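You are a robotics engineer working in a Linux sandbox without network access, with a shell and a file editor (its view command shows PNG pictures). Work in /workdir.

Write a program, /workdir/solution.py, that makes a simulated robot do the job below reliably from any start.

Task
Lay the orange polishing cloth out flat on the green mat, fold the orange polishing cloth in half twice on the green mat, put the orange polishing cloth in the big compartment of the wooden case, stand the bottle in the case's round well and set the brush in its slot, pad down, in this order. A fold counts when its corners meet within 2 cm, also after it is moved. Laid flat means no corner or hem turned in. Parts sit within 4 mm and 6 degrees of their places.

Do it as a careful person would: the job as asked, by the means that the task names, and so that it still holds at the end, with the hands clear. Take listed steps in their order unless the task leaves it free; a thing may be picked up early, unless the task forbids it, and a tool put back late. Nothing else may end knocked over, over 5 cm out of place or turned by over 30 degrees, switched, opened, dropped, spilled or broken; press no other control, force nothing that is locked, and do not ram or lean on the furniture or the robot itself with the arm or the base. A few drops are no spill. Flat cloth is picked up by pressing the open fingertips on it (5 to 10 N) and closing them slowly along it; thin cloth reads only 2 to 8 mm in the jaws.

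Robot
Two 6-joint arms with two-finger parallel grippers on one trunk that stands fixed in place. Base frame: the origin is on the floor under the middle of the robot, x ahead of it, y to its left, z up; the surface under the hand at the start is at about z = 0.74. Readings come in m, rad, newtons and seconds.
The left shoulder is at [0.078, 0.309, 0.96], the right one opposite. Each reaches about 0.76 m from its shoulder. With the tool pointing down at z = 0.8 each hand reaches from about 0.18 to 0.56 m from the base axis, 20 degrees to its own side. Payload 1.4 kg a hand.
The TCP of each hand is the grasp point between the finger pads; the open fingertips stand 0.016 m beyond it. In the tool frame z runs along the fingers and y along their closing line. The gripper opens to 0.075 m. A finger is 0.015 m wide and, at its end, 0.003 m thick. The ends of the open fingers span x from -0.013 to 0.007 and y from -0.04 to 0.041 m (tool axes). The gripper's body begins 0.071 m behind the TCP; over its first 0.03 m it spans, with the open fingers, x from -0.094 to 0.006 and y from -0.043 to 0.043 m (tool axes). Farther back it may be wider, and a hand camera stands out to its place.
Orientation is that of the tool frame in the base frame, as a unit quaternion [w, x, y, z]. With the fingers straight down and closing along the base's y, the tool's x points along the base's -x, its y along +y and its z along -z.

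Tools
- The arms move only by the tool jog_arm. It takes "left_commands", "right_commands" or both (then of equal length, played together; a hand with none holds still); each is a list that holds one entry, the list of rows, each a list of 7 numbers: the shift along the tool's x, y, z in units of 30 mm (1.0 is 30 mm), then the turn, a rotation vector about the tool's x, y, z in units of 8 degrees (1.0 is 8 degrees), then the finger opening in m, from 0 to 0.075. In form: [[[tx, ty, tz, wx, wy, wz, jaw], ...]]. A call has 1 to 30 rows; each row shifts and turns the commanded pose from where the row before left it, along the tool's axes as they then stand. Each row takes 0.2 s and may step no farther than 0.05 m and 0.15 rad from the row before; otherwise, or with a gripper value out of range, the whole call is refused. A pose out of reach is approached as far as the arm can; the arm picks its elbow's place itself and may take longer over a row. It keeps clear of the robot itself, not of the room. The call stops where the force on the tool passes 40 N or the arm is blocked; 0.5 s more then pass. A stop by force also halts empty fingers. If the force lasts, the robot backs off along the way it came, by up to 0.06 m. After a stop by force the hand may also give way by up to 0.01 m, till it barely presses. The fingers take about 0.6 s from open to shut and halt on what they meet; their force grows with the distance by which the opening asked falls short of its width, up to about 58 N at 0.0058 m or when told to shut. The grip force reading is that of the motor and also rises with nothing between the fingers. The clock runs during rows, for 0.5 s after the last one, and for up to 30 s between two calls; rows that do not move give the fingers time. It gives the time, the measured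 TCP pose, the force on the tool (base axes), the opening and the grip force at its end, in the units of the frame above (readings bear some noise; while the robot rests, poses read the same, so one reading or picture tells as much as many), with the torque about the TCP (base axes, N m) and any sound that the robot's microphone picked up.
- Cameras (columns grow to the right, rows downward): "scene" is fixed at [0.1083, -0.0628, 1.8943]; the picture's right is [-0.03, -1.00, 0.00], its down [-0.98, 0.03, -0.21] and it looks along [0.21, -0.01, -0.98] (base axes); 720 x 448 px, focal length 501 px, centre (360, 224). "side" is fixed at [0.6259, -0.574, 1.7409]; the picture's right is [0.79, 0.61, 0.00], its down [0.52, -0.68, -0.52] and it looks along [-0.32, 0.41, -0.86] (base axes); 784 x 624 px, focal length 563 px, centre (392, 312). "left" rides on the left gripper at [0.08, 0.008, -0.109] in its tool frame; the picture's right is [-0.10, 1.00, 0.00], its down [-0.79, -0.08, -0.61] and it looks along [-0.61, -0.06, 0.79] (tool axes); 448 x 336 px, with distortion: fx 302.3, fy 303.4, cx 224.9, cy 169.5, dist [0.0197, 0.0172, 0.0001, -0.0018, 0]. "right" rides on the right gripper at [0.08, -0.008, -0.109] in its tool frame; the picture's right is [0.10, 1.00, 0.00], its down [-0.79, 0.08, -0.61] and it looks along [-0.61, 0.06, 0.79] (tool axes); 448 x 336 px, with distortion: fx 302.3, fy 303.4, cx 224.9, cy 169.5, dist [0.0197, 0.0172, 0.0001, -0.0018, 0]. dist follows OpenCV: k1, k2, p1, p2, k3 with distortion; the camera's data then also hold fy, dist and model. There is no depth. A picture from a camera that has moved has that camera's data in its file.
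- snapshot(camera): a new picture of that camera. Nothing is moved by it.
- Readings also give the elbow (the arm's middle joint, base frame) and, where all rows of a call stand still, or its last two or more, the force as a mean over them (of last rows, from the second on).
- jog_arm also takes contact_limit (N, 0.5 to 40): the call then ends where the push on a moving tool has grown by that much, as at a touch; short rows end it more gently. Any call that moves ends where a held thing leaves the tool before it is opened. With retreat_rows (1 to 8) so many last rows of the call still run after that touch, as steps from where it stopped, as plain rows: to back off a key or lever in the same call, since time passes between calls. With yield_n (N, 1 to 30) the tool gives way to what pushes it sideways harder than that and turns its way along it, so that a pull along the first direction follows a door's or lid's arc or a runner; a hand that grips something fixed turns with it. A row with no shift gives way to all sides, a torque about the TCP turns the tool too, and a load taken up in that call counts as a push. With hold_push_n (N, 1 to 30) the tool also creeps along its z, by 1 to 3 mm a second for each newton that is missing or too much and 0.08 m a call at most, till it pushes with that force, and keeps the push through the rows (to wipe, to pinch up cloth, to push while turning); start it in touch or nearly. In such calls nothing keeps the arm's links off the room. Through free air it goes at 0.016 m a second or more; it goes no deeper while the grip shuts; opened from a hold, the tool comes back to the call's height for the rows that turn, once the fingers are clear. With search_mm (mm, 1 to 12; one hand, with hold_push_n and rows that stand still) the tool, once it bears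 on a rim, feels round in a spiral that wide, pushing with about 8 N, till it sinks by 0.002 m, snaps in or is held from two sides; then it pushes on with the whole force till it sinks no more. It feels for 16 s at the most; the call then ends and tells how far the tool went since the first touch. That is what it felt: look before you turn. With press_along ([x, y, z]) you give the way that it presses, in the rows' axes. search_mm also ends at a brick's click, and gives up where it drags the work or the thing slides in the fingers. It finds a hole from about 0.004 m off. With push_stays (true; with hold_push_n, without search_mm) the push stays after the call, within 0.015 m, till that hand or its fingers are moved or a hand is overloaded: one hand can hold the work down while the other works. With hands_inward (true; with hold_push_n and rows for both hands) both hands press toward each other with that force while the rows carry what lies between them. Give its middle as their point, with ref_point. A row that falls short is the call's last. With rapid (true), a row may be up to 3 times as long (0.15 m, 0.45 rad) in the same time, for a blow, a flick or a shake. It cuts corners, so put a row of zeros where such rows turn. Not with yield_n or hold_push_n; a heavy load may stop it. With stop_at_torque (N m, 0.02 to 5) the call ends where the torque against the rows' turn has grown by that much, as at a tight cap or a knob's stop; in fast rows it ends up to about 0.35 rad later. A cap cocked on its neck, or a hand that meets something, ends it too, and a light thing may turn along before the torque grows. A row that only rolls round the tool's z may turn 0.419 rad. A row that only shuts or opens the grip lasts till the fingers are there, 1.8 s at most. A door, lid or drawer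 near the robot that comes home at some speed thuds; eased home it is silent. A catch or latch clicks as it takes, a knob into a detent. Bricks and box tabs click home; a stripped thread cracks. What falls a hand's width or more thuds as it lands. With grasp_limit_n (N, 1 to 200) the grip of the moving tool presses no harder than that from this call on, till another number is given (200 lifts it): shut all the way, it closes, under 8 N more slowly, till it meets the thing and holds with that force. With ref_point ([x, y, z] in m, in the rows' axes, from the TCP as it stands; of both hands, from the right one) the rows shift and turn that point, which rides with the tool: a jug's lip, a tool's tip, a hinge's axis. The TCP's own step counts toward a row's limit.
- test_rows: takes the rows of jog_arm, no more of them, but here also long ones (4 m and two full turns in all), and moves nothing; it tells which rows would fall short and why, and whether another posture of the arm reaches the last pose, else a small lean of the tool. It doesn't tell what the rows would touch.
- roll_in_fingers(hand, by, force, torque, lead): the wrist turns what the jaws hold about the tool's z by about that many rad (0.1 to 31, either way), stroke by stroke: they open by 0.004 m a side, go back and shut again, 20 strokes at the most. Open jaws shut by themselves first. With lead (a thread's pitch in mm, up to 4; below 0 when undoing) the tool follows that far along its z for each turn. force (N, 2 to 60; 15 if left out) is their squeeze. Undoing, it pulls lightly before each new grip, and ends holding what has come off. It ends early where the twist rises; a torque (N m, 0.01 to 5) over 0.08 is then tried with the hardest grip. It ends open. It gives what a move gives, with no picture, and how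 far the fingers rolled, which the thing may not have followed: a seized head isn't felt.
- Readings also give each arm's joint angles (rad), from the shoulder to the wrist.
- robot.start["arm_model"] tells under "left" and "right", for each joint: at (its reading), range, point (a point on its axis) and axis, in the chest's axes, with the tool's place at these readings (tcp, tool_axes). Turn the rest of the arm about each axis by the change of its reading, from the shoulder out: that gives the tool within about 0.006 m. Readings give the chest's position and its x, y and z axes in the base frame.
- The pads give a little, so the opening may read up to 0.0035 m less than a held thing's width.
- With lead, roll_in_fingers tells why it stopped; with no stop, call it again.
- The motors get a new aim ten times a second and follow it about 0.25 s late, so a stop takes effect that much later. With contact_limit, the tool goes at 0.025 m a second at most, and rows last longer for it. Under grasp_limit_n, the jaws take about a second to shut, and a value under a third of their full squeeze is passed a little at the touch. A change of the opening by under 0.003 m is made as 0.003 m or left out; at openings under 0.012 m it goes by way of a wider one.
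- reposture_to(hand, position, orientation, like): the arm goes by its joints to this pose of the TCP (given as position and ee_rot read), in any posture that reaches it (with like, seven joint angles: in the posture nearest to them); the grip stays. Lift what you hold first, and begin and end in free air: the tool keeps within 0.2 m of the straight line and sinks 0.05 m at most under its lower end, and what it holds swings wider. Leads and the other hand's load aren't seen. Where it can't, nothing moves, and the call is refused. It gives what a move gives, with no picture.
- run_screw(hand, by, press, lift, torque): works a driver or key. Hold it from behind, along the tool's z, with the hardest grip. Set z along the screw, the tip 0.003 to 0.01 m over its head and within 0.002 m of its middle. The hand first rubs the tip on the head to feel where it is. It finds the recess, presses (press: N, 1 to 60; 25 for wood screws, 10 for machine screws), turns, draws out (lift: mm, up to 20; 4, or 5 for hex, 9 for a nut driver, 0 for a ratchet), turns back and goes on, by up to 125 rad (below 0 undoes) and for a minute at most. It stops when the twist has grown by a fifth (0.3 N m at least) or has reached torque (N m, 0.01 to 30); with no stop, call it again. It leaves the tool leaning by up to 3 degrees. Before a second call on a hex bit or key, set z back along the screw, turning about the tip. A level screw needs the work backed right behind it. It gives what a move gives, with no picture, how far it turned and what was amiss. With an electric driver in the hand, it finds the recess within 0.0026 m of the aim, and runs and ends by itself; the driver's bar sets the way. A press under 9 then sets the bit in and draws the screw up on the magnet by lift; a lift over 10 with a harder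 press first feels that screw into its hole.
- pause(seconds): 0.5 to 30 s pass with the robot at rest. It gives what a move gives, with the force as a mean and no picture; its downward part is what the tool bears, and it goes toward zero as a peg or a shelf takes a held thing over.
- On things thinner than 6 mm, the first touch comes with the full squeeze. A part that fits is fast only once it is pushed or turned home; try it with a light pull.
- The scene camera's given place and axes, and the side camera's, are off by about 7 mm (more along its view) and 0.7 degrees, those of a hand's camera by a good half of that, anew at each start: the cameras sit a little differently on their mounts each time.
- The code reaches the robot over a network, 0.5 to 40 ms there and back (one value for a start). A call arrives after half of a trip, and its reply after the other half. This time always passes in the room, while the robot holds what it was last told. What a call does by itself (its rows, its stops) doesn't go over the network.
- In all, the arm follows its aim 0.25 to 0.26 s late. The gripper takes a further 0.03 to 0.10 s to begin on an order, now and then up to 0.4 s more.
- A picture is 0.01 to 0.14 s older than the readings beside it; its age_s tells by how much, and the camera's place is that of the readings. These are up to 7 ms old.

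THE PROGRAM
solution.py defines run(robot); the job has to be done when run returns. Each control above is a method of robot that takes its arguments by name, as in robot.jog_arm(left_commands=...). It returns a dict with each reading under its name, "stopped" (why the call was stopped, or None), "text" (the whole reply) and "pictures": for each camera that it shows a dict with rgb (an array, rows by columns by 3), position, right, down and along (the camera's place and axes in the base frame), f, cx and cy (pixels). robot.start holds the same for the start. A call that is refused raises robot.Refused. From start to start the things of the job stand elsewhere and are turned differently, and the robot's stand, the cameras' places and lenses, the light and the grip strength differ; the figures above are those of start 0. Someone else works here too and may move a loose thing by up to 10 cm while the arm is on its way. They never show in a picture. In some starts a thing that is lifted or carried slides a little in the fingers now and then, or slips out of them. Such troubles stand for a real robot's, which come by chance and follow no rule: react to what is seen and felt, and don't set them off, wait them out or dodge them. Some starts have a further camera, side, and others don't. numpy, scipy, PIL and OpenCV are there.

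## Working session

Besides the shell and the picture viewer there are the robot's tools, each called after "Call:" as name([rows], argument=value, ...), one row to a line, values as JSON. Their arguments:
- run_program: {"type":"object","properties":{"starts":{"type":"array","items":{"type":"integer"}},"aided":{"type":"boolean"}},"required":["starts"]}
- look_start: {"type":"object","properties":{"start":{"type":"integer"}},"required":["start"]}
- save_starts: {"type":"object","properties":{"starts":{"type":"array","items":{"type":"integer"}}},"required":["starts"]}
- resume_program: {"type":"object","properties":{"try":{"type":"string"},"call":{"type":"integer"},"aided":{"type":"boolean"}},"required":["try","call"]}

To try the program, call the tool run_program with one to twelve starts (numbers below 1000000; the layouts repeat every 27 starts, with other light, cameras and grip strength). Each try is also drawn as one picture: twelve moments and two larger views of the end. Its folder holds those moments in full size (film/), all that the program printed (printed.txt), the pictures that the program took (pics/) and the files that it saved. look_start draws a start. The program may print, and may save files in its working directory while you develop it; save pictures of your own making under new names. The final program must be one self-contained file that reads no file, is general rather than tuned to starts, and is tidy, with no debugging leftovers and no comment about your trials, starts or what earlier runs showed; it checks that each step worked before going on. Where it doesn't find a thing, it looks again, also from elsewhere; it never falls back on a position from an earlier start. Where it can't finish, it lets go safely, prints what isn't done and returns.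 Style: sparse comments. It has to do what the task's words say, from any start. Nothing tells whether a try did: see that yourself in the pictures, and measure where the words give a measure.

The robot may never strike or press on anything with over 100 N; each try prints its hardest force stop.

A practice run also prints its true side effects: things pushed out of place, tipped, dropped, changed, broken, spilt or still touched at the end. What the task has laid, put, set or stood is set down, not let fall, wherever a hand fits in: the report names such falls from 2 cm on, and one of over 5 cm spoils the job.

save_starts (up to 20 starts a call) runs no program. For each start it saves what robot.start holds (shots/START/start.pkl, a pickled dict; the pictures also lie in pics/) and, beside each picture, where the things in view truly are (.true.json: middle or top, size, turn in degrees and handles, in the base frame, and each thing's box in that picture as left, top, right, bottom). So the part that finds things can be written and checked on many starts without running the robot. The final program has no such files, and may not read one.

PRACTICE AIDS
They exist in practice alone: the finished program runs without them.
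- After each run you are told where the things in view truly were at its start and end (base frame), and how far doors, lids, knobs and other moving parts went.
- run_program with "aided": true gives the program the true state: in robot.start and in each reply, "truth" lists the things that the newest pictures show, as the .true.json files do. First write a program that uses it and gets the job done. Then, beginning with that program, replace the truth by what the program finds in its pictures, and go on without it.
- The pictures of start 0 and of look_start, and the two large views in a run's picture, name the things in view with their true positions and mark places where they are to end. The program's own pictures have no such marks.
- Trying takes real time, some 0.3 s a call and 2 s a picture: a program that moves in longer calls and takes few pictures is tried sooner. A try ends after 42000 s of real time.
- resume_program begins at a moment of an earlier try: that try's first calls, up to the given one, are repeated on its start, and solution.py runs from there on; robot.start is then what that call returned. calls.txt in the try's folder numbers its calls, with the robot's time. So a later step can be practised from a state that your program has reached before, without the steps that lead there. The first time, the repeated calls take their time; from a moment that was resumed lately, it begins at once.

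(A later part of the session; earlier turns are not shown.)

```bash
cd /workdir && cat src/e_fold.py
```

```text
# ---------------------------------------------------------------- folding and packing the cloth

FOUR_LAYERS = 0.002
BRINK = (-0.04, 0.07), (-0.015, 0.04), (0.03, 0.028)
QUARTER, TILT = 0.076, 0.47
G2, H2, T2 = 0.044, 0.007, 0.45  # DEV
TURN, SY = 0.8, -0.05  # DEV
BEND2, RUN2, TRAIL2, HB2 = 0.08, 0.02, 0.1, 0.035  # DEV
GP, LE2, LE3, TRAIL3 = 0.036, 0.7, 0.5, 0.08  # DEV


def unmoved(view, shape):
    """Whether a hand's camera still finds the cloth where the survey did."""
    cloth, bare = (view.sample(mask, shape.grid.points(0.004)) > 0.5 for mask in cloth_pixels(view))
    depth = shape.depth()
    steep = np.linalg.norm(shape.grid.xy - view.pos[:2], axis=-1) < 1.6 * (view.pos[2] - TABLE)
    wrong = steep & bare & (depth > 0.012) | largest(steep & cloth) & (depth < -0.015) & (depth > -0.035)
    if wrong.sum() * shape.grid.step ** 2 > 1e-4: print('   unmoved', int(wrong.sum() * shape.grid.step ** 2 * 1e6)); _moved.append((view.__dict__, shape.mask, shape.grid.origin)); pickle.dump(_moved, open('moved.pkl', 'wb'))  # DEV
    return wrong.sum() * shape.grid.step ** 2 < 0.0005


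def halved(rig, places):
    """Raises the ridge a little and tells whether the cloth then reaches equally far on both sides of each hand."""
    rig.move({arm: tipped(xy, 0.03, R) for arm, (xy, R) in places.items()}, speed=0.08, rest=1)
    spans = []
    for arm in places:
        view, grip, yaw = rig.look(arm), tip(arm)[:2], facing(arm.pose[1])
        for side in (1, -1):
            points = np.array([[at(grip + t * way(yaw) + s * way(yaw + side * np.pi / 2), 0.002)
                                for s in np.arange(0.06, 0.135, 0.001)] for t in np.arange(0, 0.025, 0.003)])
            spans.append(0.06 + 0.001 * np.median(view.sample(cloth_pixels(view)[0], points).sum(1)))
        keep(rig, 'tent', [view]); c = (own(rig)[:, :2] - grip) @ rot([0, 0, yaw])[:2, :2]; c = c[c[:, 0] < 0.1]; c = c[np.argsort(-c[:, 1])]; print('  [%d] tent' % rig.robot.n, arm.side[0], mm(spans[-2:]), 'true', mm(c[:, 1]), mm(c[:, 0]), 'w', mm(arm.width * 10))  # DEV
    return np.ptp(spans) < 0.012


def take_middle(rig, shape):
    """Each hand pinches the cloth's middle line halfway between the centre and the hem."""
    corners = shape.box()[0]
    hems = {side: (corners[1, side] + corners[-1, side]) / 2 for side in (1, -1)}
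    centre, across = (hems[1] + hems[-1]) / 2, unit(hems[1] - hems[-1])
    centre = (rim(shape, centre, across) + rim(shape, centre, -across)) / 2
    places = {arm: (centre + arm.sign * QUARTER * across, tool(heading(-arm.sign * across), TILT)) for arm in rig.arms}
    if min(arm.margin(tipped(xy, 0, R)) for arm, (xy, R) in places.items()) < 0.04:
        near = {arm: corners[-1, arm.sign] + 0.014 * np.array([1, -arm.sign]) for arm in rig.arms}
        stroke(rig, {arm: (xy, xy + [-0.022, 0.004]) for arm, xy in near.items()})
        raise Setback("the cloth was out of reach")
    must(rig.swing({arm: tipped(xy + arm.sign * 0.04 * across, 0.06, R) for arm, (xy, R) in places.items()}, jaw=GAP))
    must(all(unmoved(rig.look(arm), shape) for arm in places), "the cloth has been moved")
    if not (pinch(rig, places, ease=0.019) and halved(rig, places)):
        iron(rig, places)
        raise Setback("the pinch missed the middle")
    say(rig, 'pinched')  # DEV


def fold_once(rig, shape):
    """Both hands lift the cloth by its middle line and draw it over the table's edge, one half on the other."""
    mat = rig.mat
    if rig.robot.truth: ordered(rig)  # DEV
    take_middle(rig, shape)
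    gap, (x, y) = between(rig), mat.local((tip(rig.left) + tip(rig.right)) / 2)

    def go(path, y=lane(rig), **options):
        must(rig.move({arm: [tipped(mat.point(x, y + arm.sign * gap / 2), height, tool(mat.yaw - arm.sign * np.pi / 2, TILT))
                             for x, height in path] for arm in rig.arms}, **options))

    crease = np.clip(mat.local([0.48, 0])[0], -0.005, 0.1) - 0.015
    go([(x - 0.01, 0.06), (x - 0.06, 0.14)], y, speed=0.1)
    go([(rig.edge - 0.045, 0.14)], rest=2)
    go([*[(rig.edge + s, height) for s, height in BRINK], (crease - 0.015, 0.02), (crease, 0.008)], speed=0.12, rest=1)
    rig.left.holding = rig.right.holding = 0.0
    go([(crease + 0.012, 0.008)], speed=0.06, jaw=0.02, rest=2)
    go([(crease + 0.045, 0.01), (crease + 0.055, 0.05)], speed=0.06, jaw=OPEN)


def rim(shape, centre, outward):
    """The middle of the outline's side that faces this way."""
    d = shape.ring - centre
    far = (d @ outward)[(np.abs(cross(d, outward)) < 0.03) & (d @ outward > 0.03)]
    must(len(far), "the cloth has been moved")
    return centre + np.median(far) * outward


def wedge(rig, shape, centre, yaw, stack):
    """One finger of the left hand bears on the folded cloth while the other wedges under its crease, which runs along
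    `yaw` to the left of the centre. Unlike a pinch, this takes all layers."""
    arm, gap, outward = rig.left, GP, way(yaw + np.pi / 2)
    inner = centre + 0.035 * outward

    def closing(width, tilt, rise=0.0):
        lean = np.arcsin(min(stack / (width + 0.003), 0.55))
        R, toe = tool(yaw, tilt, -lean), np.array([min(0.005, 0.04 * tilt - 0.003), -width / 2, TIP])
        return (at(inner, min(stack, np.sin(lean) * (width + 0.003)) + rise) - R @ toe, R), toe

    def bearing(width, push):
        pose, toe = closing(width, tilt)
        return arm.pressing(pose, push, toe)

    tilt = max(np.arange(0, 0.65, 0.05), key=lambda t: min(0.12, *(arm.margin(closing(w, t)[0]) for w in (gap, 0.006))))
    must(arm.margin(closing(gap, tilt)[0]) > 0.03, "the cloth is out of reach")
    must(hover(rig, {arm: (inner, tool(yaw, tilt))}, gap))
    view = rig.look(arm)
    must(unmoved(view, shape), "the cloth has been moved")
    inner = rim(Shape([view], Grid(inner, 0.06, 0.0005), height=stack), centre, outward) - (gap - 0.008) * outward
    must(rig.move({arm: [closing(gap, tilt, rise)[0] for rise in (0.04, 0.006)]}, speed=0.1))
    rig.send({arm: [(bearing(gap, push), gap) for push in (0, 2.5, 5, 5)]
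              + [(bearing(width, 5), width) for width in np.arange(gap - 0.004, 0.011, -0.004)]
              + [(bearing(0.006, 5), 0)] * 2})
    rel(rig, 'wedged %.2f w%d' % (tilt, arm.width * 1e4), yaw + np.pi / 2, arm)  # DEV
    if not (clasps(arm) and arm.width > FOUR_LAYERS):
        arm.holding = 0.0
        rig.send({arm: [(bearing(width, 2.5), width) for width in np.linspace(0.006, gap, 5)]})
        rig.move({arm: closing(gap, tilt, 0.03)[0]}, speed=0.1)
        raise Setback("the left hand did not get under all layers")
    return inner, tilt


def smooth(rig, centre, yaw):
    """Both hands stroke the strip outwards from its middle."""
    def pose(arm, out, height):
        R = tool(yaw - arm.sign * np.pi / 2, np.interp(out, (0.05, 0.11), (0.6, 0.3)))
        return nearest(rig, arm, centre - 0.01 * way(yaw) + arm.sign * out * way(yaw + np.pi / 2), height, R)

    steps = [(0.075, 0.03, 0), (0.075, 0.01, 0), (0.075, 0, 0), (0.075, 0, 1.2), (0.075, 0, 2.5),
             *[(out, 0, 2.5) for out in np.linspace(0.075, 0.1, 5)], (0.1, 0.012, 0), (0.11, 0.04, 0), (0.14, 0.07, 0)]
    must(rig.swing({arm: pose(arm, 0.095, 0.05) for arm in rig.arms}, jaw=OPEN))
    rig.send({arm: [(arm.pressing(pose(arm, out, height), push), OPEN) for out, height, push in steps] for arm in rig.arms})


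def gather(rig, arm, centre, yaw, R):
    """Pushes up a ridge across the strip from both its long sides, then shuts the jaws on it clear of the mat.
    Under a pinch that pressed all the way, the layers would slide on each other."""
    steps = [(0.014, 0, OPEN), (0.014, 0, OPEN), (0.006, 0, OPEN), *[(0, push, OPEN) for push in (0, 2, 4, 6)],
             *[(0, 6, jaw) for jaw in np.linspace(OPEN, G2, 7)[1:]], (0, 6, G2),
             *[(height, 0, G2) for height in (0.002, 0.008, 0.012)], (0.012, 0, OPEN)]
    steps = [(0.045, 0.035, 0, OPEN), *[(s, *step) for s in (0.045, -0.05) for step in steps],
             *[(0, H2, 0, jaw) for jaw in (OPEN, OPEN, *np.linspace(0.06, 0, 9), 0)]]
    must(rig.send({arm: [(arm.pressing(tipped(centre + s * way(yaw), height, R), push), jaw)
                         for s, height, push, jaw in steps]}))
    return clasps(arm)


def fold_twice(rig, shape):
    """The right hand gathers both layers of the strip at its middle and lays half on half."""
    arm = rig.right
    centre, yaw, _ = shape.misfit(STRIP)
    centre = np.mean([rim(shape, centre, way(yaw + side * np.pi / 2)) for side in (1, -1)], 0)
    R = pinch_tool(rig, arm, centre, yaw, 0.1, T2, flips=[0])
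    must(R is not None, "the cloth is out of reach")
    places = {arm: (centre, R)}
    must(hover(rig, places, OPEN) and unmoved(rig.look(arm), shape), "the cloth has been moved")
    gather(rig, arm, centre, yaw, R)
    good = FOUR_LAYERS < arm.width < 0.005 and halved(rig, places)
    shot(rig, arm, 'f'); checkpoint(rig); print('  [%d] shut2 g%d tilt %.2f' % (rig.robot.n, G2 * 1000, np.arccos(-R[2, 2])), str(mm(np.linalg.norm(own(rig)[rig.order, :2] - centre, axis=1))).replace(' ', ''), 'w', mm(arm.width * 10))  # DEV
    if not good:
        iron(rig, places, OPEN, push=4)
        smooth(rig, centre, yaw)
        raise Setback("the pinch did not take both layers by their middle")
    lay_square(rig, yaw, np.arccos(min(1, -R[2, 2])))


def lead(rig, arm, origin, yaw, tilt, path, speed=0.1, rest=0):
    """Takes a hand, a crease along `yaw` in its jaws, through (shift to the left, height, lean)."""
    poses = [nearest(rig, arm, origin + s * way(yaw + np.pi / 2), height, tool(yaw, tilt, lean))
             for s, height, lean in path]
    must(rig.move({arm: poses}, speed=speed, rest=rest))


def lay_square(rig, yaw, tilt):
    mat, arm = rig.mat, rig.right

    def go(*path, **options):
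        must(rig.move({arm: [nearest(rig, arm, xy, height, tool(course + np.pi / 2, tilt, lean))
                             for xy, height, course, lean in path]}, **options))

    last = mat.yaw + TURN
    crease = mat.point(-0.05, np.clip(SY - mat.centre[1], -0.07, 0.08)) + 0.05 * way(last)
    pivot = crease - (0.11 + RUN2) * way(last) + BEND2 * way(last + np.pi / 2)
    brink = mat.point(rig.edge, mat.local(pivot)[1] - BEND2)
    go(*[(tip(arm), height, yaw - np.pi / 2, 0) for height in (0.08, 0.14)], speed=0.1)
    go(*[(w[:2], 0.14, w[2], 0) for w in np.linspace([*tip(arm)[:2], yaw - np.pi / 2],
                                                     [*(brink - 0.045 * way(mat.yaw)), mat.yaw], 9)[1:]], rest=2)
    rel(rig, 'hang2', mat.yaw)  # DEV
    go(*[(brink + s * way(mat.yaw), height, mat.yaw, 0.5) for s, height in BRINK],
       *[(pivot + BEND2 * way(course - np.pi / 2) + TRAIL2 * way(course), HB2, course, LE2)
         for course in np.linspace(mat.yaw, last, 7)],
       (crease, 0.016, last, LE2), speed=0.1, rest=1)
    rel(rig, 'down2', last)  # DEV
    unclasp(rig, [arm], 0.022)
    go((crease + 0.03 * way(last), 0.018, last, LE2), (crease + 0.04 * way(last), 0.06, last, 0.3), speed=0.08)
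    rel(rig, 'free2', last)  # DEV


def tow(rig, arm, tilt, path, speed=0.1):
    """Draws the cloth by the crease in the jaws through (x, y, height, lean); the hand turns as the cloth trails."""
    last, course, poses = np.r_[tip(arm), path[0][3]], facing(arm.aim[1]) + arm.sign * np.pi / 2, []
    for stop in path:
        for *xy, height, lean in np.linspace(last, stop, int(norm(stop[:3] - last[:3]) / 0.018) + 2)[1:]:
            course = heading(xy - last[:2] + TRAIL3 * way(course))
            poses.append(nearest(rig, arm, xy, height, tool(course - arm.sign * np.pi / 2, tilt, -arm.sign * lean)))
            last = np.r_[xy, height, lean]
    must(rig.move({arm: poses}, speed=speed))


def pack(rig, shape):
    """The left hand tows the cloth over the case's rim into the bay; hanging free, its layers would fan out."""
    arm, case = rig.left, rig.case
    centre, yaw, _ = shape.misfit(SQUARE)
    yaw = rig.mat.yaw + TURN + wrap(yaw - rig.mat.yaw - TURN, np.pi / 2) - np.pi / 2
    crease, tilt = wedge(rig, shape, centre, yaw, 0.006)

    def stops(*path):
        return [np.r_[case.point(BAY + [0, s]), height, lean] for s, height, lean in path]

    tow(rig, arm, tilt, [np.r_[crease + 0.02 * way(yaw + np.pi / 2), 0.03, 0.6], *stops((-0.185, 0.048, 0.6))])
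    rel(rig, 'tow', yaw + np.pi / 2, arm)  # DEV
    yaw = heading(case.R[:, 1]) - np.pi / 2
    tow(rig, arm, tilt, stops((-0.05, 0.048, 0.6)))
    rel(rig, 'tow', yaw + np.pi / 2, arm)  # DEV
    tow(rig, arm, tilt, stops((0.0, 0.034, LE3), (0.047, 0.022, LE3)))
    rel(rig, 'bay', yaw + np.pi / 2, arm)  # DEV
    unclasp(rig, [arm], 0.018)
    lead(rig, arm, case.point(BAY), yaw, tilt, [(0.058, 0.03, -LE3), (0.068, 0.052, -LE3), (0.06, 0.1, -0.2)], speed=0.08)


def on_case(rig):
    """The cloth in or on the case, whose wood is of its hue but darker."""
    rig.left.jaw = OPEN
    view = inspect(rig, rig.left, at(rig.case.point(BAY), FLOOR), 0.24)
    keep(rig, 'bay', [view])  # DEV
    return Shape([view], Grid(rig.case.point((0, 0)), 0.24, 0.001), height=FLOOR + 0.004, dimmest=-0.55)


def is_packed(rig):
    shape = on_case(rig)
    if shape.area > 0.001: print('   bay', spreadof(rig), mm(shape.misfit(SQUARE)[2]), mm(np.ptp(shape.ring, axis=0)), mm(np.abs([rig.case.local(xy) - BAY for xy in shape.ring]).max(0)))  # DEV
    return shape.fits(SQUARE, 0.014) and max(np.abs(rig.case.local(xy) - BAY).max() for xy in shape.ring) < 0.083


def fetch(rig):
    """Takes hold of the cloth if it lies in the case or on top of it."""
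    arm = rig.left
    for _ in range(3):
        rig.park()
        on_table = survey(rig).area
        shape = on_case(rig)
        in_bay = np.abs((shape.grid.xy - rig.case.point(BAY)) @ rig.case.R[:2, :2]).max(-1) < 0.045
        if shape.area > 0.001 and shape.depth()[in_bay].max() > 0.02:
            spot = shape.deepest(in_bay), FLOOR
        elif shape.area > 0.001 and on_table < 0.003 and shape.depth().max() > 0.015:
            spot = shape.deepest(), RIM
        else:
            return False
        if take_top(rig, [arm], *spot):
            return True
        release(rig, [arm])
    return False


def advance(rig, step, shape, size):
    """Tries the step, and again if the cloth is left as it was; returns the outline that comes of it."""
    for _ in range(3):
        try:
            step(rig, shape)
            done = True
        except Setback as setback:
            print('  setback', step.__name__, setback)  # DEV
            must(not any(arm.holding for arm in rig.arms), setback)
            done = False
        release(rig, rig.arms)
        shape = survey(rig)
        say(rig, step.__name__ + ' %s' % (mm([shape.misfit(z)[2] for z in (FLAT, STRIP, SQUARE)]) if shape.area > 0.001 else None))  # DEV
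        if shape.area > 0.001: print('   spread', spreadof(rig), 'extents', mm(cv2.minAreaRect(shape.ring.astype(np.float32))[1]), 'yaw %.2f' % shape.misfit(size)[1])  # DEV
        if done or not shape.fits(size, 0.012):
            break
    return shape


def fold_and_pack(rig):
    for attempt in range(10):
        try:
            shape = advance(rig, fold_once, spread(rig, attempt > 0), FLAT)
            must(shape.fits(STRIP, 0.011), "the first fold is askew")
            shape = advance(rig, fold_twice, shape, STRIP)
            must(shape.fits(SQUARE, 0.011), "the second fold is askew")
            locate_case(rig)
            advance(rig, pack, shape, SQUARE)
            must(is_packed(rig), "the cloth does not lie folded in the case")
            return
        except Setback as setback:
            print("Spreading the cloth anew:", setback)
        if not any(arm.holding for arm in rig.arms):
            fetch(rig)
    raise Failed("the cloth would not stay folded")
```

```bash
cd /workdir && for s in 2 10 12 27; do echo "=== $s"; grep -nE 'tent|shut2|fold_once|fold_twice|setback|hang2|down2|free2|wedged|tow|bay|spread |pack' runs/195_start$s/log.txt | cut -c1-210; done
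```

```text
=== 2
27:  [146] tent l [106, 104] true [104, -106] [-47, -53] w 17
28:  [147] tent r [107, 108] true [108, -102] [-45, -51] w 17
30:[157 234s] fold_once [65, 4, 69] open 0.48 top 17 [[-132,130,7],[-132,-121,6],[-125,-128,1],[-131,123,1]] w [247, 245]
31:   spread 258/258 extents [257, 127] yaw -0.03
32:  [163] tent r [108, 109] true [110, 105, -99, -108] [-59, -58, -63, -54] w 22
33:  [164] shut2 g44 tilt 0.45 [120,125,121,124] w 22
34:  [167] hang2  37/37 [[-24,-16,14],[12,-9,10],[4,-4,0]] b [-234, -176, 19]
35:  [169] down2  21/22 [[9,-19,7],[13,-13,-1],[2,-4,0]] b [-59, -128, 2]
36:  [172] free2  21/22 [[10,-19,7],[13,-13,-1],[2,-4,0]] b [-59, -128, 2]
37:[177 283s] fold_twice [95, 125, 5] open 0.27 top 32 [[-40,-134,9],[-42,-128,1],[-56,-129,2],[-60,-128,2]] w [247, 252]
38:   spread 21/22 extents [131, 130] yaw -0.80
39:  [186] wedged 0.55 w26 19/20 [[8,-16,9],[14,-13,0],[3,-4,0]] b [-63, -125, 1]
40:  [188] tow    19/20 [[18,-6,7],[19,2,-1],[5,-1,-1]] b [7, 65, 2]
41:  [190] tow    19/21 [[6,-18,9],[4,-8,-3],[3,-3,0]] b [5, 186, 30]
42:  [192] bay    20/21 [[5,-19,7],[4,-8,-1],[3,-3,-1]] b [7, 282, 12]
43:[199 315s] pack [291, 170, 110] open 0.28 top 36 [[28,288,19],[17,285,11],[12,285,11],[9,282,12]] w [254, 252]
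44:   spread 20/21 extents [141, 33] yaw -0.12
45:   bay 20/21 11 [146, 142] [74, 73]
=== 10
27:  [146] tent l [105, 107] true [107, -102] [-46, -53] w 15
28:  [147] tent r [103, 108] true [104, -105] [-47, -56] w 15
30:[157 234s] fold_once [68, 7, 69] open 0.50 top 14 [[-122,-98,1],[-127,-89,1],[-127,164,10],[-130,158,2]] w [247, 247]
31:   spread 262/262 extents [126, 262] yaw -0.04
32:  [162] shut2 g44 tilt 0.45 [119,119,115,131] w 19
33:   ! stopped 164 row 3 (right hand): the force on the tool passed its limit at 41 N (the reading ['fold_twice', 'iron', 'send'] [0.5, -0.4, 0.2] [0.0, -0.8, 0.4] [0.2656, 0.4243, 0.978] [0.4106, -0.0668, 0.7
34:  setback fold_twice the pinch did not take both layers by their middle
35:[173 271s] fold_twice [70, 7, 69] open 0.50 top 21 [[-121,-104,1],[-125,-88,2],[-142,148,7],[-139,149,2]] w [243, 251]
36:   spread 254/254 extents [129, 259] yaw 0.08
37:  [178] shut2 g44 tilt 0.45 [116,116,117,134] w 19
38:  setback fold_twice the pinch did not take both layers by their middle
39:[188 317s] fold_twice [65, 9, 73] open 0.52 top 11 [[-109,-129,1],[-112,-117,1],[-145,135,6],[-146,127,1]] w [251, 247]
40:   spread 266/266 extents [126, 267] yaw 0.14
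41:  [193] shut2 g44 tilt 0.45 [115,115,116,133] w 19
42:  setback fold_twice the pinch did not take both layers by their middle
43:[203 353s] fold_twice [68, 9, 78] open 0.52 top 11 [[-102,-146,1],[-101,-133,2],[-146,118,6],[-143,110,2]] w [251, 251]
44:   spread 268/268 extents [127, 268] yaw 0.18
=== 12
27:  [146] tent l [106, 108] true [104, -105] [-44, -52] w 18
28:  [147] tent r [106, 104] true [108, -105] [-41, -53] w 15
30:[157 234s] fold_once [65, 5, 71] open 0.51 top 15 [[-112,-125,1],[-118,-114,1],[-119,134,1],[-114,128,1]] w [246, 249]
31:   spread 259/259 extents [127, 257] yaw -0.01
32:  [163] tent r [109, 105] true [104, 80, -90, -110] [-57, -75, -49, -52] w 21
33:  [164] shut2 g44 tilt 0.45 [119,110,104,123] w 21
34:  [167] hang2  27/30 [[10,-17,23],[5,10,15],[14,-2,0]] b [-226, -176, 23]
35:  [169] down2  38/38 [[20,-20,-4],[9,16,-4],[-2,1,-4]] b [-48, -127, 5]
36:  [172] free2  38/38 [[19,-21,-4],[9,16,-4],[-2,1,-4]] b [-48, -127, 5]
37:[177 278s] fold_twice [103, 127, 13] open 0.29 top 23 [[-50,-128,1],[-53,-109,1],[-20,-128,1],[-48,-127,5]] w [246, 252]
38:   spread 38/38 extents [135, 143] yaw -0.73
39:  [186] wedged 0.25 w21 38/38 [[20,-24,-4],[10,13,-4],[-1,0,-4]] b [-49, -126, 5]
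40:  [188] tow    37/37 [[31,0,-4],[-2,16,-4],[-2,-1,-4]] b [19, 59, 5]
41:  [190] tow    31/31 [[21,-21,6],[10,8,1],[-1,-3,-5]] b [12, 178, 24]
42:  [192] bay    31/31 [[22,-21,-8],[12,4,-7],[-2,-2,-1]] b [11, 272, 19]
43:[199 309s] pack [271, 260, 125] open 0.29 top 29 [[13,270,18],[7,284,12],[32,294,11],[11,272,19]] w [249, 252]
44:   spread 31/31 extents [136, 31] yaw -0.30
45:   bay 31/31 12 [146, 148] [74, 85]
=== 27
53:  [233] tent l [104, 108] true [107, -102] [-49, -44] w 15
54:  [234] tent r [107, 107] true [105, -105] [-54, -51] w 15
57:[246 364s] fold_once [67, 5, 67] open 0.51 top 11 [[-120,163,4],[-123,-92,1],[-124,-95,1],[-121,157,3]] w [245, 245]
58:   spread 258/258 extents [130, 259] yaw -0.05
59:  [252] tent r [117, 94] true [120, 109, -92, -93] [-55, -54, -58, -57] w 22
60:  [253] shut2 g44 tilt 0.45 [132,122,111,110] w 22
61:  setback fold_twice the pinch did not take both layers by their middle
62:[263 402s] fold_twice [65, 9, 74] open 0.53 top 11 [[-117,186,4],[-121,-70,1],[-119,-74,1],[-115,177,3]] w [251, 251]
63:   spread 260/260 extents [266, 130] yaw -0.01
64:  [269] tent r [117, 92] true [119, 108, -90, -93] [-58, -55, -59, -59] w 22
65:  [270] shut2 g44 tilt 0.45 [133,122,109,111] w 22
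66:  setback fold_twice the pinch did not take both layers by their middle
67:[280 438s] fold_twice [66, 5, 73] open 0.51 top 12 [[-113,197,5],[-120,-52,1],[-118,-57,1],[-111,193,5]] w [245, 251]
68:   spread 254/254 extents [258, 135] yaw -0.02
69:  [286] tent r [119, 94] true [121, 110, -91, -93] [-59, -57, -61, -61] w 22
70:  [287] shut2 g44 tilt 0.45 [134,123,112,113] w 22
71:  setback fold_twice the pinch did not take both layers by their middle
72:[297 480s] fold_twice [69, 13, 54] open 0.46 top 27 [[-117,197,2],[-122,-26,1],[-121,-29,1],[-117,196,6]] w [251, 251]
73:   spread 226/226 extents [228, 132] yaw -0.01
```

```bash
cd /workdir && cat src/b_hands.py; cat src/dev.py; cat src/exp87.py
```

```text
# ---------------------------------------------------------------- fingertips on the table

POINT = np.array([0.005, 0, TIP])
HULL = np.array([[0.115, 0.03, -0.085], [0.115, -0.03, -0.085], [-0.094, 0.043, -0.071],
                 [-0.094, -0.043, -0.071], [0.006, 0.043, -0.071], [0.006, -0.043, -0.071]])
BALLS = np.array([[-0.01, 0, -0.035, 0.028], [-0.045, 0, -0.1, 0.055], [-0.045, 0, -0.165, 0.067],
                  [-0.05, 0, -0.23, 0.065], [0.085, 0, -0.11, 0.035]])
ROLL = 1.8
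GAP = 0.046
LIGHT = 0.3


def tipped(xy, height, R):
    """The pose that puts the fingertips at this place."""
    return at(xy, height) - R @ POINT, R


def tip(arm):
    p, R = arm.pose
    return p + R @ POINT - at([0, 0])


def facing(R):
    """The yaw of an orientation, whatever its lean."""
    axis = np.cross(R[:, 2], -UP)
    upright = rot(unit(axis) * np.arctan2(norm(axis), -R[2, 2])) @ R
    return heading(-upright[:, 0])


def clearance(rig, pose):
    """How far the gripper's body and camera keep off the table, the things on it and the trunk."""
    p, R = pose
    hull = p + HULL @ R.T - at([0, 0])
    gaps = hull[:, 2]
    for centre, half, top in rig.obstacles:
        gaps = np.minimum(gaps, np.maximum((np.abs(hull[:, :2] - centre) - half).max(1) - 0.012, hull[:, 2] - top))
    wrist, lens = p + R @ WRIST, p + R @ BALLS[4, :3]
    return np.array([gaps.min() - 0.008, max(wrist[0] - 0.22, wrist[2] - 1.03),
                     max(lens[0] - 0.2, lens[2] - 0.93, abs(lens[1]) - 0.38)])


def clear(rig, pose):
    return clearance(rig, pose).min() > 0


def apart(poses):
    """The gap between the two hands."""
    sets = []
    for arm, (p, R) in poses.items():
        pivots = arm.chain(arm.joints((p, R))[0])[1]
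        sets.append((np.vstack([p + BALLS[:, :3] @ R.T, pivots[3], (pivots[2] + pivots[3]) / 2]),
                     np.r_[BALLS[:, 3], 0.053, 0.045]))
    (a, ra), (b, rb) = sets
    return (np.linalg.norm(a[:, None] - b, axis=2) - ra[:, None] - rb).min()


def rollable(arm, xy, yaw):
    return arm.bearing(xy) + np.clip(wrap(yaw - arm.bearing(xy)), -ROLL, ROLL)


def reach(rig, arm, xy, height, yaw, least=0.0, skew=0.0):
    """Fingertips at this place, leaning by `least` or as much more as is needed; `skew` keeps the wrist to its side."""
    out = arm.bearing(xy) - arm.sign * skew
    axis = np.array([np.sin(out), -np.cos(out), 0])
    upright, best = tool(rollable(arm, xy, yaw)), None
    for tilt in np.r_[np.arange(least, 1.45, 0.04), np.arange(least - 0.04, -0.6, -0.04)]:
        pose = tipped(xy, height, rot(tilt * axis) @ upright)
        margin = arm.margin(pose) if clear(rig, pose) else -9
        if margin > 0.12:
            return pose
        if best is None or margin > best[0]:
            best = margin, pose
    return best[1]


def nearest(rig, arm, xy, height, R, beside=None):
    """Fingertips at this place, the tool turned from R no more than joints, trunk and the other hand's pose demand."""
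    ideal = tipped(xy, height, R)
    shift, turned = arm.nominal(ideal)[0] - ideal[0], arm.nominal(ideal)[1]

    def misses(change):
        pose = tipped(xy, height, rot(change) @ R)
        room = apart({arm: pose, rig.other(arm): beside}) - 0.03 if beside else 0
        slack = arm.joints((pose[0] + shift, rot(change) @ turned))[1] - 0.12
        return np.r_[change * [1, 1, 1.5], 15 * np.minimum(np.r_[slack, 6 * clearance(rig, pose), 6 * room], 0)]

    return tipped(xy, height, rot(least_squares(misses, np.zeros(3), xtol=1e-3).x) @ R)


def carry(rig, paths, speed=0.2, least=0.3, skew=0.0, **options):
    """Takes fingertips through waypoints (x, y, height, yaw); `least` and `skew` hold for both hands, or come in pairs."""
    least, skew = (dict(zip(rig.arms, np.broadcast_to(value, 2))) for value in (least, skew))
    last = {arm: np.r_[arm.aim[0] + arm.aim[1] @ POINT - at([0, 0]), facing(arm.aim[1])] for arm in paths}
    tilt = {arm: np.arccos(min(1, -arm.aim[1][2, 2])) for arm in paths}
    goals = {arm: [] for arm in paths}
    for i in range(max(len(path) for path in paths.values())):
        ends = {arm: np.array(path[min(i, len(path) - 1)], float) for arm, path in paths.items()}
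        for arm in paths:
            for w in (last[arm], ends[arm]):
                w[3] = rollable(arm, w, w[3])
        count = max(max(norm(ends[a][:3] - last[a][:3]) / (0.2 * speed), abs(ends[a][3] - last[a][3]) / 0.11)
                    for a in paths)
        count = max(1, int(np.ceil(count)))
        for arm, k in product(paths, range(count)):
            w = last[arm] + (ends[arm] - last[arm]) * (k + 1) / count
            tilt[arm] += np.clip(least[arm] - tilt[arm], -0.07, 0.07)
            goals[arm].append(reach(rig, arm, w[:2], w[2], w[3], tilt[arm], skew[arm]))
        last = ends
    return rig.move(goals, speed=0.21, **options)


def pinch_tool(rig, arm, xy, ridge, slack=0.7, least=0.0, beside=None, flips=(0, np.pi)):
    """An orientation that sets both fingertips down, about `ridge` running between them, or None."""
    out, other = arm.bearing(xy), rig.other(arm)
    options = product(flips, np.linspace(-slack, slack, 2 * int(slack / 0.1) + 1), np.arange(least, 0.66, 0.05))
    options = sorted(options, key=lambda o: 2 * abs(o[1]) + 1.2 * o[2] + 0.3 * abs(wrap(ridge + o[0] + o[1] - out)))
    for (margin, room), (flip, turn, tilt) in product(((0.1, 0.04), (0.1, 0.015), (0.04, 0.015)), options):
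        yaw = ridge + flip + turn
        if abs(wrap(yaw - out)) < ROLL + 0.15 * (len(flips) == 1):
            R = tool(yaw, tilt * np.sign(np.cos(yaw - out)))
            low = tipped(xy, 0, R)
            if (arm.margin(low) > margin and arm.margin(tipped(xy, 0.03, R)) > margin - 0.02 and clear(rig, low)
                    and apart({arm: low, other: beside or other.aim}) > room):
                return R
    return None


def hover(rig, places, gap, height=0.07):
    """Holds each hand over its place so that its camera has the place in sight."""
    poses = {}
    for arm, (xy, R) in places.items():
        sight = R @ unit([-0.36, 0, 1])
        p = at(xy) - R @ arm.lens
        poses[arm] = p + sight * (TABLE + height - (p + R @ POINT)[2]) / sight[2], R
        if arm.margin(poses[arm]) < 0.02 or not clear(rig, poses[arm]):
            poses[arm] = reach(rig, arm, xy, height, facing(R), np.arccos(min(1, -R[2, 2])))
    return rig.swing(poses, jaw=gap)


def pinch(rig, places, gap=GAP, push=6.0, floor=0.0, ease=0.0):
    """Each arm presses its open fingertips on the cloth at its (xy, orientation) and shuts them.
    At the opening `ease` they stop pressing: the ridge then stands, and stays in their middle."""
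    def bear(steps):
        rig.send({arm: [(arm.pressing(tipped(xy, floor, R), force), jaw) for force, jaw in steps]
                  for arm, (xy, R) in places.items()})

    down = {arm: [tipped(xy, floor + h, R) for h in (0.03, 0.008)] for arm, (xy, R) in places.items()}
    if not rig.move(down, speed=0.12, jaw=gap):
        return None
    bear([(force, gap) for force in np.linspace(0, push, 4)])
    if ease:
        bear([(push, jaw) for jaw in np.linspace(gap, ease, int((gap - ease) / 0.005) + 1)[1:]] + [(LIGHT, ease)] * 3)
        bear([(LIGHT, jaw) for jaw in np.linspace(ease, 0, 5)[1:]])
    else:
        rig.grip(list(places), 0, 4)
    rig.move({arm: tipped(xy, floor + 0.015, R) for arm, (xy, R) in places.items()}, speed=0.1)
    return all([clasps(arm) for arm in places])


def clasps(arm):
    """Whether there is cloth in the shut jaws; if so, each move from now on watches that it stays."""
    arm.holding = 0.0007 if arm.width > 0.0007 else 0.0
    return bool(arm.holding)


def unclasp(rig, arms, gap):
    for arm in arms:
        arm.holding = 0.0
    rig.grip(arms, gap, 2)


def back_off(rig, arms):
    """Draws each hand back along its fingers and up."""
    poses = {arm: arm.aim for arm in arms if tip(arm)[2] < 0.13}
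    if poses:
        rig.swing({arm: (p - 0.04 * R[:, 2] + UP * max(0.01, 0.06 - tip(arm)[2]), R) for arm, (p, R) in poses.items()})


def let_go(rig, arms, gap=0.025):
    unclasp(rig, arms, gap)
    back_off(rig, arms)


def iron(rig, places, gap=GAP + 0.004, shift=(0, 0), push=2.5):
    """Undoes a pinch: the fingertips bear lightly on the cloth and spread it as they open."""
    rig.move({arm: tipped(xy, 0.006, R) for arm, (xy, R) in places.items()}, speed=0.1)
    for arm in places:
        arm.holding = 0.0
    rig.send({arm: [(arm.pressing(tipped(xy + t * np.array(shift), 0, R), push), t * gap)
                    for t in (0, 0, 0.25, 0.5, 0.75, 1, 1)] for arm, (xy, R) in places.items()})
    rig.move({arm: [tipped(xy + shift, h, R) for h in (0.01, 0.04)] for arm, (xy, R) in places.items()}, speed=0.12)


def stroke(rig, strokes):
    """Each arm sets its shut fingertips on the cloth and drags it along its (from, to)."""
    def along(arm, share, height):
        start, end = strokes[arm]
        return nearest(rig, arm, start + (end - start) * share, height, tools[arm])

    tools = {}
    for arm, (start, end) in strokes.items():
        far = max(start, end, key=lambda xy: norm(xy - arm.base))
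        yaw = arm.bearing(far) - 1.5 * arm.sign * (norm(far - arm.base) > 0.57)
        tools[arm] = reach(rig, arm, far, 0.01, yaw, 0.3)[1]
    above = {arm: reach(rig, arm, strokes[arm][0], 0.06, facing(R), np.arccos(-R[2, 2])) for arm, R in tools.items()}
    stages = above, *({arm: along(arm, share, 0) for arm in tools} for share in (0, 1))
    must(min(map(apart, stages)) > 0.015, "there is no room for both hands")
    must(rig.swing(above, jaw=0))
    must(rig.move({arm: [along(arm, 0, height) for height in (0.03, 0.006)] for arm in tools}, speed=0.12))
    count = 1 + int(max(norm(end - start) for start, end in strokes.values()) / 0.01)
    shares = np.r_[0, 0, np.arange(1, count + 1) / count, 1]
    must(rig.send({arm: [(arm.pressing(along(arm, t, 0), 3.0), 0) for t in shares] for arm in tools}))
    rig.move({arm: [along(arm, 1, height) for height in (0.01, 0.03)] for arm in tools}, speed=0.12)
    rig.park()


# ---- DEV
import pickle, base64, time as _time
np.set_printoptions(precision=3, suppress=True, linewidth=170)
import builtins
def print(*a, **k):
    with open('log.txt', 'a') as f: builtins.print(*a, file=f, **k)
LIMIT = 600
class Spy:
    def __init__(s, robot):
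        s.r = robot; s.start = robot.start; s.Refused = robot.Refused; s.truth = {}; s.n = 0; s.t = 0
        s.note(robot.start)
    def note(s, r):
        for x in r.get('truth', []): s.truth[x['name']] = x
        s.t = r.get('time', s.t)
    def __getattr__(s, k):
        def f(**kw):
            if s.t > LIMIT: raise Failed('dev limit')
            r = getattr(s.r, k)(**kw); s.n += 1; s.note(r)
            if k == 'jog_arm':
                for l in r['text'].split('\n'):
                    if 'out of reach' in l: print('   !', s.n, l[:170])
                if r['stopped'] and 'contact_limit' not in kw: print('   ! stopped', s.n, r['stopped'][11:90], [f.name for f in __import__('traceback').extract_stack()][-5:-2], r['left_wrist_force'], r['right_wrist_force'], r['left_position'], r['right_position'])
            return r
        return f
def tru(rig, P):
    P = np.array(P, float); m = np.array(rig.robot.truth['green mat']['top'])
    P[..., :2] = (P[..., :2] - m[:2]) @ rig.mat.R[:2, :2].T + rig.mat.centre
    return P
def own(rig): return tru(rig, rig.robot.truth['orange polishing cloth']['own_corners'])
def mm(v): return np.round(np.asarray(v) * 1000).astype(int).tolist()
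_states = {}
def checkpoint(rig, **extra):
    _states[rig.robot.n] = dict(mat=(rig.mat.centre, rig.mat.yaw), fixed=rig.fixed, wood=rig.wood, obstacles=rig.obstacles, case=rig.case and (rig.case.p, rig.case.R), extra=extra, truth=dict(rig.robot.truth),
        arms=[(a.error, a.command, a.jaw, a.holding, a.body) for a in rig.arms])
    pickle.dump(_states, open('state.pkl', 'wb'))
def say(rig, what, look=False, **extra):
    if look: keep(rig, what, rig.overview()[::-1])
    checkpoint(rig, **extra)
    t = rig.robot.truth.get('orange polishing cloth')
    if t is None or what in ('over', 'stowed', 'cal'): print('[%d %.0fs] %s' % (rig.robot.n, rig.robot.t, what)); return
    print('[%d %.0fs] %s open %.2f top %d' % (rig.robot.n, rig.robot.t, what, t['lies_open'], 1000 * (t['top_z'] - TABLE)),
          str(mm(own(rig) - at(rig.mat.centre))).replace(' ', ''), 'w', mm([a.width * 10 for a in rig.arms]))
    if t['top_z'] < 0.7: raise Failed('fell')
def begin(robot):
    rig = Rig(Spy(robot))
    if RESUME:
        now = np.r_[rig.left.reading[0], rig.right.reading[0]]
        def off(z):
            a, b = z[1]['truth'].get('orange polishing cloth'), rig.robot.truth.get('orange polishing cloth')
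            return norm(np.r_[z[1]['arms'][0][1][0], z[1]['arms'][1][1][0]] - now) + (norm(np.array(a['own_corners']) - b['own_corners']) if b else 0)
        n, s = min(pickle.loads(base64.b64decode(RESUME)), key=off)
        if 'orange polishing cloth' not in rig.robot.truth:
            rig.robot.snapshot(camera='scene'); n, s = min(pickle.loads(base64.b64decode(RESUME)), key=off); n += 1
        rig.mat = Mat(*s['mat']); rig.fixed = s['fixed']; rig.robot.n = n
        rig.robot.truth = {**s['truth'], **rig.robot.truth}
        for a, z in zip(rig.arms, s['arms']): a.error, a.command, a.jaw, a.holding, a.body = z
        for a in rig.arms: a.error = np.r_[a.error, 0, 0, 0][:20]; a.holding *= not (a.holding < 0.001 and a.width > 0.015)
        rig.wood, rig.obstacles = s['wood'], s['obstacles']
        rig.extra = s['extra']; rig.edge = -0.185
        if s.get('case'): rig.case = Case(*s['case'])
        if not any(a.holding for a in rig.arms) and all(tip(a)[2] > 0.15 for a in rig.arms):
            for a in rig.arms: a.astray = True; a.command = a.nominal(rig.home(a))
            rig.park()
    else:
        rig.calibrate(); say(rig, 'cal')
    return rig
real_run = run
def spreadof(rig):
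    c = own(rig); return '%d/%d' % (mm(np.linalg.norm(c[:, None, :2] - c[:, :2], axis=2).max()), mm(np.linalg.norm(c[:, None] - c, axis=2).max()))
def run(robot):
    try: main(robot)
    except Exception:
        import traceback; print('EXC', traceback.format_exc().strip().split('\n')[-1], [(f.name, f.lineno) for f in traceback.extract_tb(__import__('sys').exc_info()[2])][1:-2])
_data = []; _moved = []
def keep(rig, label, views, **extra):
    t = rig.robot.truth.get('orange polishing cloth')
    _data.append(dict(label=label, n=rig.robot.n, views=[dict(v.__dict__) for v in views], mat=(rig.mat.centre, rig.mat.yaw), own=own(rig) if t else None,
                      truth=dict(rig.robot.truth), tips=[tip(a) if a.holding else None for a in rig.arms], **extra))
    pickle.dump(_data[-1], open('d%03d.pkl' % len(_data), 'wb'))
def tell(rig, what, thing, view=None):
    name = {'Bottle': 'cleaner bottle', 'Brush': 'record brush', 'Case': 'wooden case'}[type(thing).__name__]
    t = rig.robot.truth.get(name)
    if view is not None: keep(rig, what, [view], thing=(type(thing).__name__, thing.p, thing.R))
    if t is None: print('  [%d] %s %s' % (rig.robot.n, what, name), mm(thing.p), 's%.2f' % thing.score); return
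    c = thing.p + thing.R[:, 2] * {'Bottle': 0.049, 'Brush': 0.015, 'Case': 0.018}[type(thing).__name__]
    T = tru(rig, t['centre'])
    cs = rig.robot.truth.get('wooden case')
    print('  [%d] %-9s %-6s err %s s%.2f tilt %.1f/%s yaw %.1f/%s' % (rig.robot.n, what, name.split()[-1], np.round((c - T) * 1000, 1), thing.score, np.degrees(np.arccos(min(1, thing.R[2, 2]))), t['tilt'],
          np.degrees(heading(thing.R[:, 0]) - rig.mat.yaw), t['yaw'] + 90), 'in case', mm(np.array(t['centre']) - [*cs['centre'][:2], TABLE]) if cs else '')
def shot(rig, arm, label): keep(rig, label, [rig.look(arm)])
def all3(rig, label, third='side'):
    for cam in (rig.left, rig.right, third if third in rig.fixed else 'scene'): shot(rig, cam, label)
def closeups(rig, what):
    rig.park(); views = rig.overview()[::-1]
    c = at(tru(rig, rig.robot.truth['orange polishing cloth']['centre']))
    keep(rig, what, views + [inspect(rig, rig.left, c, 0.17)])
    rig.park(); say(rig, what)

def rel(rig, name, yaw, cam=None):
    shot(rig, cam or rig.right, 'f'); checkpoint(rig); c = own(rig); Rz = rot([0, 0, yaw])
    c = c[getattr(rig, 'order', [0, 1, 2, 3])]
    print('  [%d] %-6s' % (rig.robot.n, name), spreadof(rig), str(mm(((c[1:] - c[0]) @ Rz))).replace(' ', ''), 'b', mm([*rig.mat.local(c[0]), c[0, 2] - TABLE]))
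def ordered(rig):
    c = rig.mat.local(own(rig)); c -= c.mean(0)
    rig.order = [int(np.argmax(c @ k)) for k in ((1, 1), (-1, 1), (-1, -1), (1, -1))]
def gauge(rig, what):
    if not rig.robot.truth: return
    rig.robot.snapshot(camera='side' if 'side' in rig.fixed else 'scene'); c = own(rig)
    print('   gauge', what, '%d' % (100 * np.linalg.norm(c[:, None] - c, axis=2).sum() / 2 / 1.708), 'low', mm(c[:, 2].min() - TABLE))
def main(robot):
    global LIMIT
    LIMIT = 480
    rig = begin(robot); locate_case(rig)
    shape = spread(rig, False); LIMIT = 640
    say(rig, 'flat')
    shape = advance(rig, fold_once, shape, FLAT)
    must(shape.fits(STRIP, 0.02))
    shape = advance(rig, fold_twice, shape, STRIP)
    must(shape.fits(SQUARE, 0.02))
    locate_case(rig)
    advance(rig, pack, shape, SQUARE)
    say(rig, 'PACKED %s %s' % (is_packed(rig), spreadof(rig)))
```

```bash
cd /workdir && for s in 28 30 34 35 47; do echo "=== $s"; grep -nE 'tent|shut2|fold_once|fold_twice|setback|hang2|down2|free2|wedged|tow|bay|spread |pack|stopped' runs/195_start$s/log.txt | cut -c1-170; done
```

```text
=== 28
27:  [146] tent l [106, 103] true [107, -103] [-43, -53] w 17
28:  [147] tent r [105, 107] true [104, -103] [-46, -55] w 17
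33:  setback fold_once a move was cut short
34:[161 224s] fold_once [68, 6, 70] open 0.51 top 17 [[-130,163,1],[-125,149,1],[-108,-99,1],[-119,-92,1]] w [250, 250]
35:   spread 263/263 extents [123, 262] yaw -0.00
37:  setback fold_twice the cloth has been moved
38:[168 232s] fold_twice [69, 6, 69] open 0.51 top 17 [[-130,163,1],[-125,149,1],[-108,-99,1],[-119,-92,1]] w [250, 250]
39:   spread 263/263 extents [124, 262] yaw 0.05
41:  setback fold_twice the cloth has been moved
42:[175 240s] fold_twice [68, 6, 70] open 0.51 top 17 [[-130,163,1],[-125,149,1],[-108,-99,1],[-119,-92,1]] w [250, 247]
43:   spread 263/263 extents [123, 262] yaw 0.05
45:  setback fold_twice the cloth has been moved
46:[182 248s] fold_twice [68, 6, 70] open 0.51 top 17 [[-130,163,1],[-125,149,1],[-108,-99,1],[-119,-92,1]] w [250, 250]
47:   spread 263/263 extents [123, 262] yaw 0.05
=== 30
38:  [177] tent l [108, 108] true [108, -107] [-51, -48] w 18
39:  [178] tent r [106, 106] true [104, -103] [-52, -45] w 18
44:  setback fold_once a move was cut short
45:[192 270s] fold_once [66, 5, 73] open 0.51 top 15 [[-129,164,1],[-128,-88,4],[-131,-97,3],[-135,158,1]] w [250, 247]
46:   spread 261/261 extents [127, 260] yaw -0.03
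47:  [198] tent r [109, 100] true [110, 91, -89, -92] [-54, -59, -68, -60] w 21
48:  [199] shut2 g44 tilt 0.45 [122,108,114,112] w 21
49:  [202] hang2  31/36 [[-15,1,20],[10,-8,13],[14,11,1]] b [-239, -64, 23]
50:  [205] down2  25/26 [[22,-8,1],[17,-10,-2],[2,7,-3]] b [-34, -7, 4]
51:  [208] free2  24/24 [[20,-8,0],[17,-10,-2],[2,7,-3]] b [-34, -7, 4]
52:[213 314s] fold_twice [94, 114, 9] open 0.28 top 30 [[-34,-7,4],[-38,-1,1],[-15,-2,2],[-14,2,4]] w [250, 252]
53:   spread 24/24 extents [140, 133] yaw -0.63
54:  [222] wedged 0.45 w36 23/24 [[19,-10,1],[15,-12,-1],[2,6,-2]] b [-34, -11, 3]
55:  [224] tow    24/24 [[21,3,2],[21,-2,-2],[-1,5,-2]] b [8, 49, 3]
56:  [226] tow    22/29 [[20,-9,12],[18,-13,2],[9,7,-10]] b [17, 172, 21]
57:  [228] bay    23/24 [[20,-8,-5],[17,-13,-10],[0,3,-10]] b [19, 270, 21]
58:[235 345s] pack None open 0.27 top 40 [[20,270,21],[16,270,11],[32,287,11],[27,289,16]] w [247, 252]
59:   bay 23/23 11 [129, 145] [70, 85]
=== 34
28:  [153] tent l [108, 106] true [109, -104] [-46, -49] w 16
29:  [154] tent r [105, 108] true [106, -88] [-49, -35] w 16
34:  setback fold_once a move was cut short
35:[168 234s] fold_once [69, 5, 70] open 0.52 top 10 [[-128,-93,2],[-144,160,2],[-145,161,1],[-113,-76,4]] w [250, 246]
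36:   spread 255/255 extents [129, 258] yaw 0.01
37:  [174] tent r [113, 95] true [116, 97, -78, -91] [-58, -52, -48, -64] w 26
38:  [175] shut2 g44 tilt 0.45 [131,110,113,94] w 26
39:  setback fold_twice the pinch did not take both layers by their middle
40:[185 279s] fold_twice [68, 12, 82] open 0.52 top 16 [[-129,-90,1],[-145,164,2],[-146,182,4],[-118,-60,3]] w [250, 250]
41:   spread 273/273 extents [127, 274] yaw 0.06
42:  [191] tent r [114, 96] true [118, 90, -78, -96] [-60, -57, -48, -61] w 26
43:  [192] shut2 g44 tilt 0.45 [134,108,116,93] w 26
44:  setback fold_twice the pinch did not take both layers by their middle
45:[202 323s] fold_twice [67, 12, 75] open 0.52 top 14 [[-133,-73,1],[-152,180,1],[-151,196,5],[-121,-45,3]] w [250, 250]
46:   spread 270/270 extents [128, 271] yaw 0.08
=== 35
28:  [146] tent l [108, 104] true [106, -105] [-42, -51] w 17
29:  [147] tent r [105, 105] true [105, -102] [-49, -57] w 17
31:[157 229s] fold_once [65, 5, 72] open 0.50 top 16 [[-70,166,6],[-63,157,1],[-73,-93,1],[-75,-91,2]] w [246, 246]
32:   spread 259/259 extents [259, 128] yaw -0.03
34:  setback fold_twice the cloth has been moved
35:[164 239s] fold_twice [67, 5, 71] open 0.50 top 16 [[-70,166,6],[-63,157,1],[-73,-93,1],[-75,-91,2]] w [246, 249]
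36:   spread 259/259 extents [259, 128] yaw -0.03
38:  setback fold_twice the cloth has been moved
39:[171 248s] fold_twice [66, 5, 71] open 0.50 top 16 [[-70,166,6],[-63,157,1],[-73,-93,1],[-75,-91,2]] w [246, 249]
40:   spread 259/259 extents [259, 128] yaw -0.03
42:  setback fold_twice the cloth has been moved
43:[178 258s] fold_twice [67, 5, 71] open 0.50 top 16 [[-70,166,6],[-63,157,1],[-73,-93,1],[-75,-91,2]] w [246, 246]
44:   spread 259/259 extents [259, 128] yaw -0.03
=== 47
70:  [277] tent l [100, 111] true [105, -106] [-53, -47] w 18
71:  [278] tent r [109, 106] true [103, -95] [-54, -37] w 18
73:[288 429s] fold_once [70, 4, 69] open 0.52 top 15 [[-68,-119,6],[-66,-111,1],[-67,142,1],[-71,135,8]] w [248, 248]
74:   spread 261/261 extents [128, 257] yaw 0.01
76:  [294] tent r [110, 110] true [110, 101, -102, -106] [-54, -57, -57, -57] w 21
77:  [295] shut2 g44 tilt 0.45 [122,115,122,119] w 21
78:  [298] hang2  22/22 [[-11,1,12],[11,-2,9],[3,10,4]] b [-234, -176, 20]
79:  [300] down2  12/13 [[11,-1,6],[11,-5,-5],[3,4,-1]] b [-49, -126, 6]
80:  [303] free2  12/13 [[11,-2,6],[11,-5,-5],[3,4,-1]] b [-49, -126, 6]
81:[308 472s] fold_twice [91, 61, 6] open 0.28 top 21 [[-38,-122,1],[-50,-121,5],[-49,-126,6],[-40,-119,12]] w [248, 252]
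82:   spread 12/13 extents [136, 130] yaw -0.75
83:  [317] wedged 0.10 w28 13/14 [[11,-1,6],[12,-5,-5],[4,5,-1]] b [-51, -128, 6]
84:  [319] tow    13/14 [[9,7,5],[12,5,-5],[-1,5,-1]] b [25, 61, 6]
85:  [321] tow    12/20 [[7,0,10],[10,-2,-10],[2,7,-1]] b [22, 181, 30]
86:  [323] bay    7/13 [[6,2,6],[5,-1,-7],[2,5,-2]] b [26, 278, 18]
87:[330 502s] pack None open 0.27 top 24 [[27,283,11],[21,280,16],[26,278,18],[24,285,24]] w [252, 252]
88:   bay 7/13 5 [135, 135] [72, 76]
```

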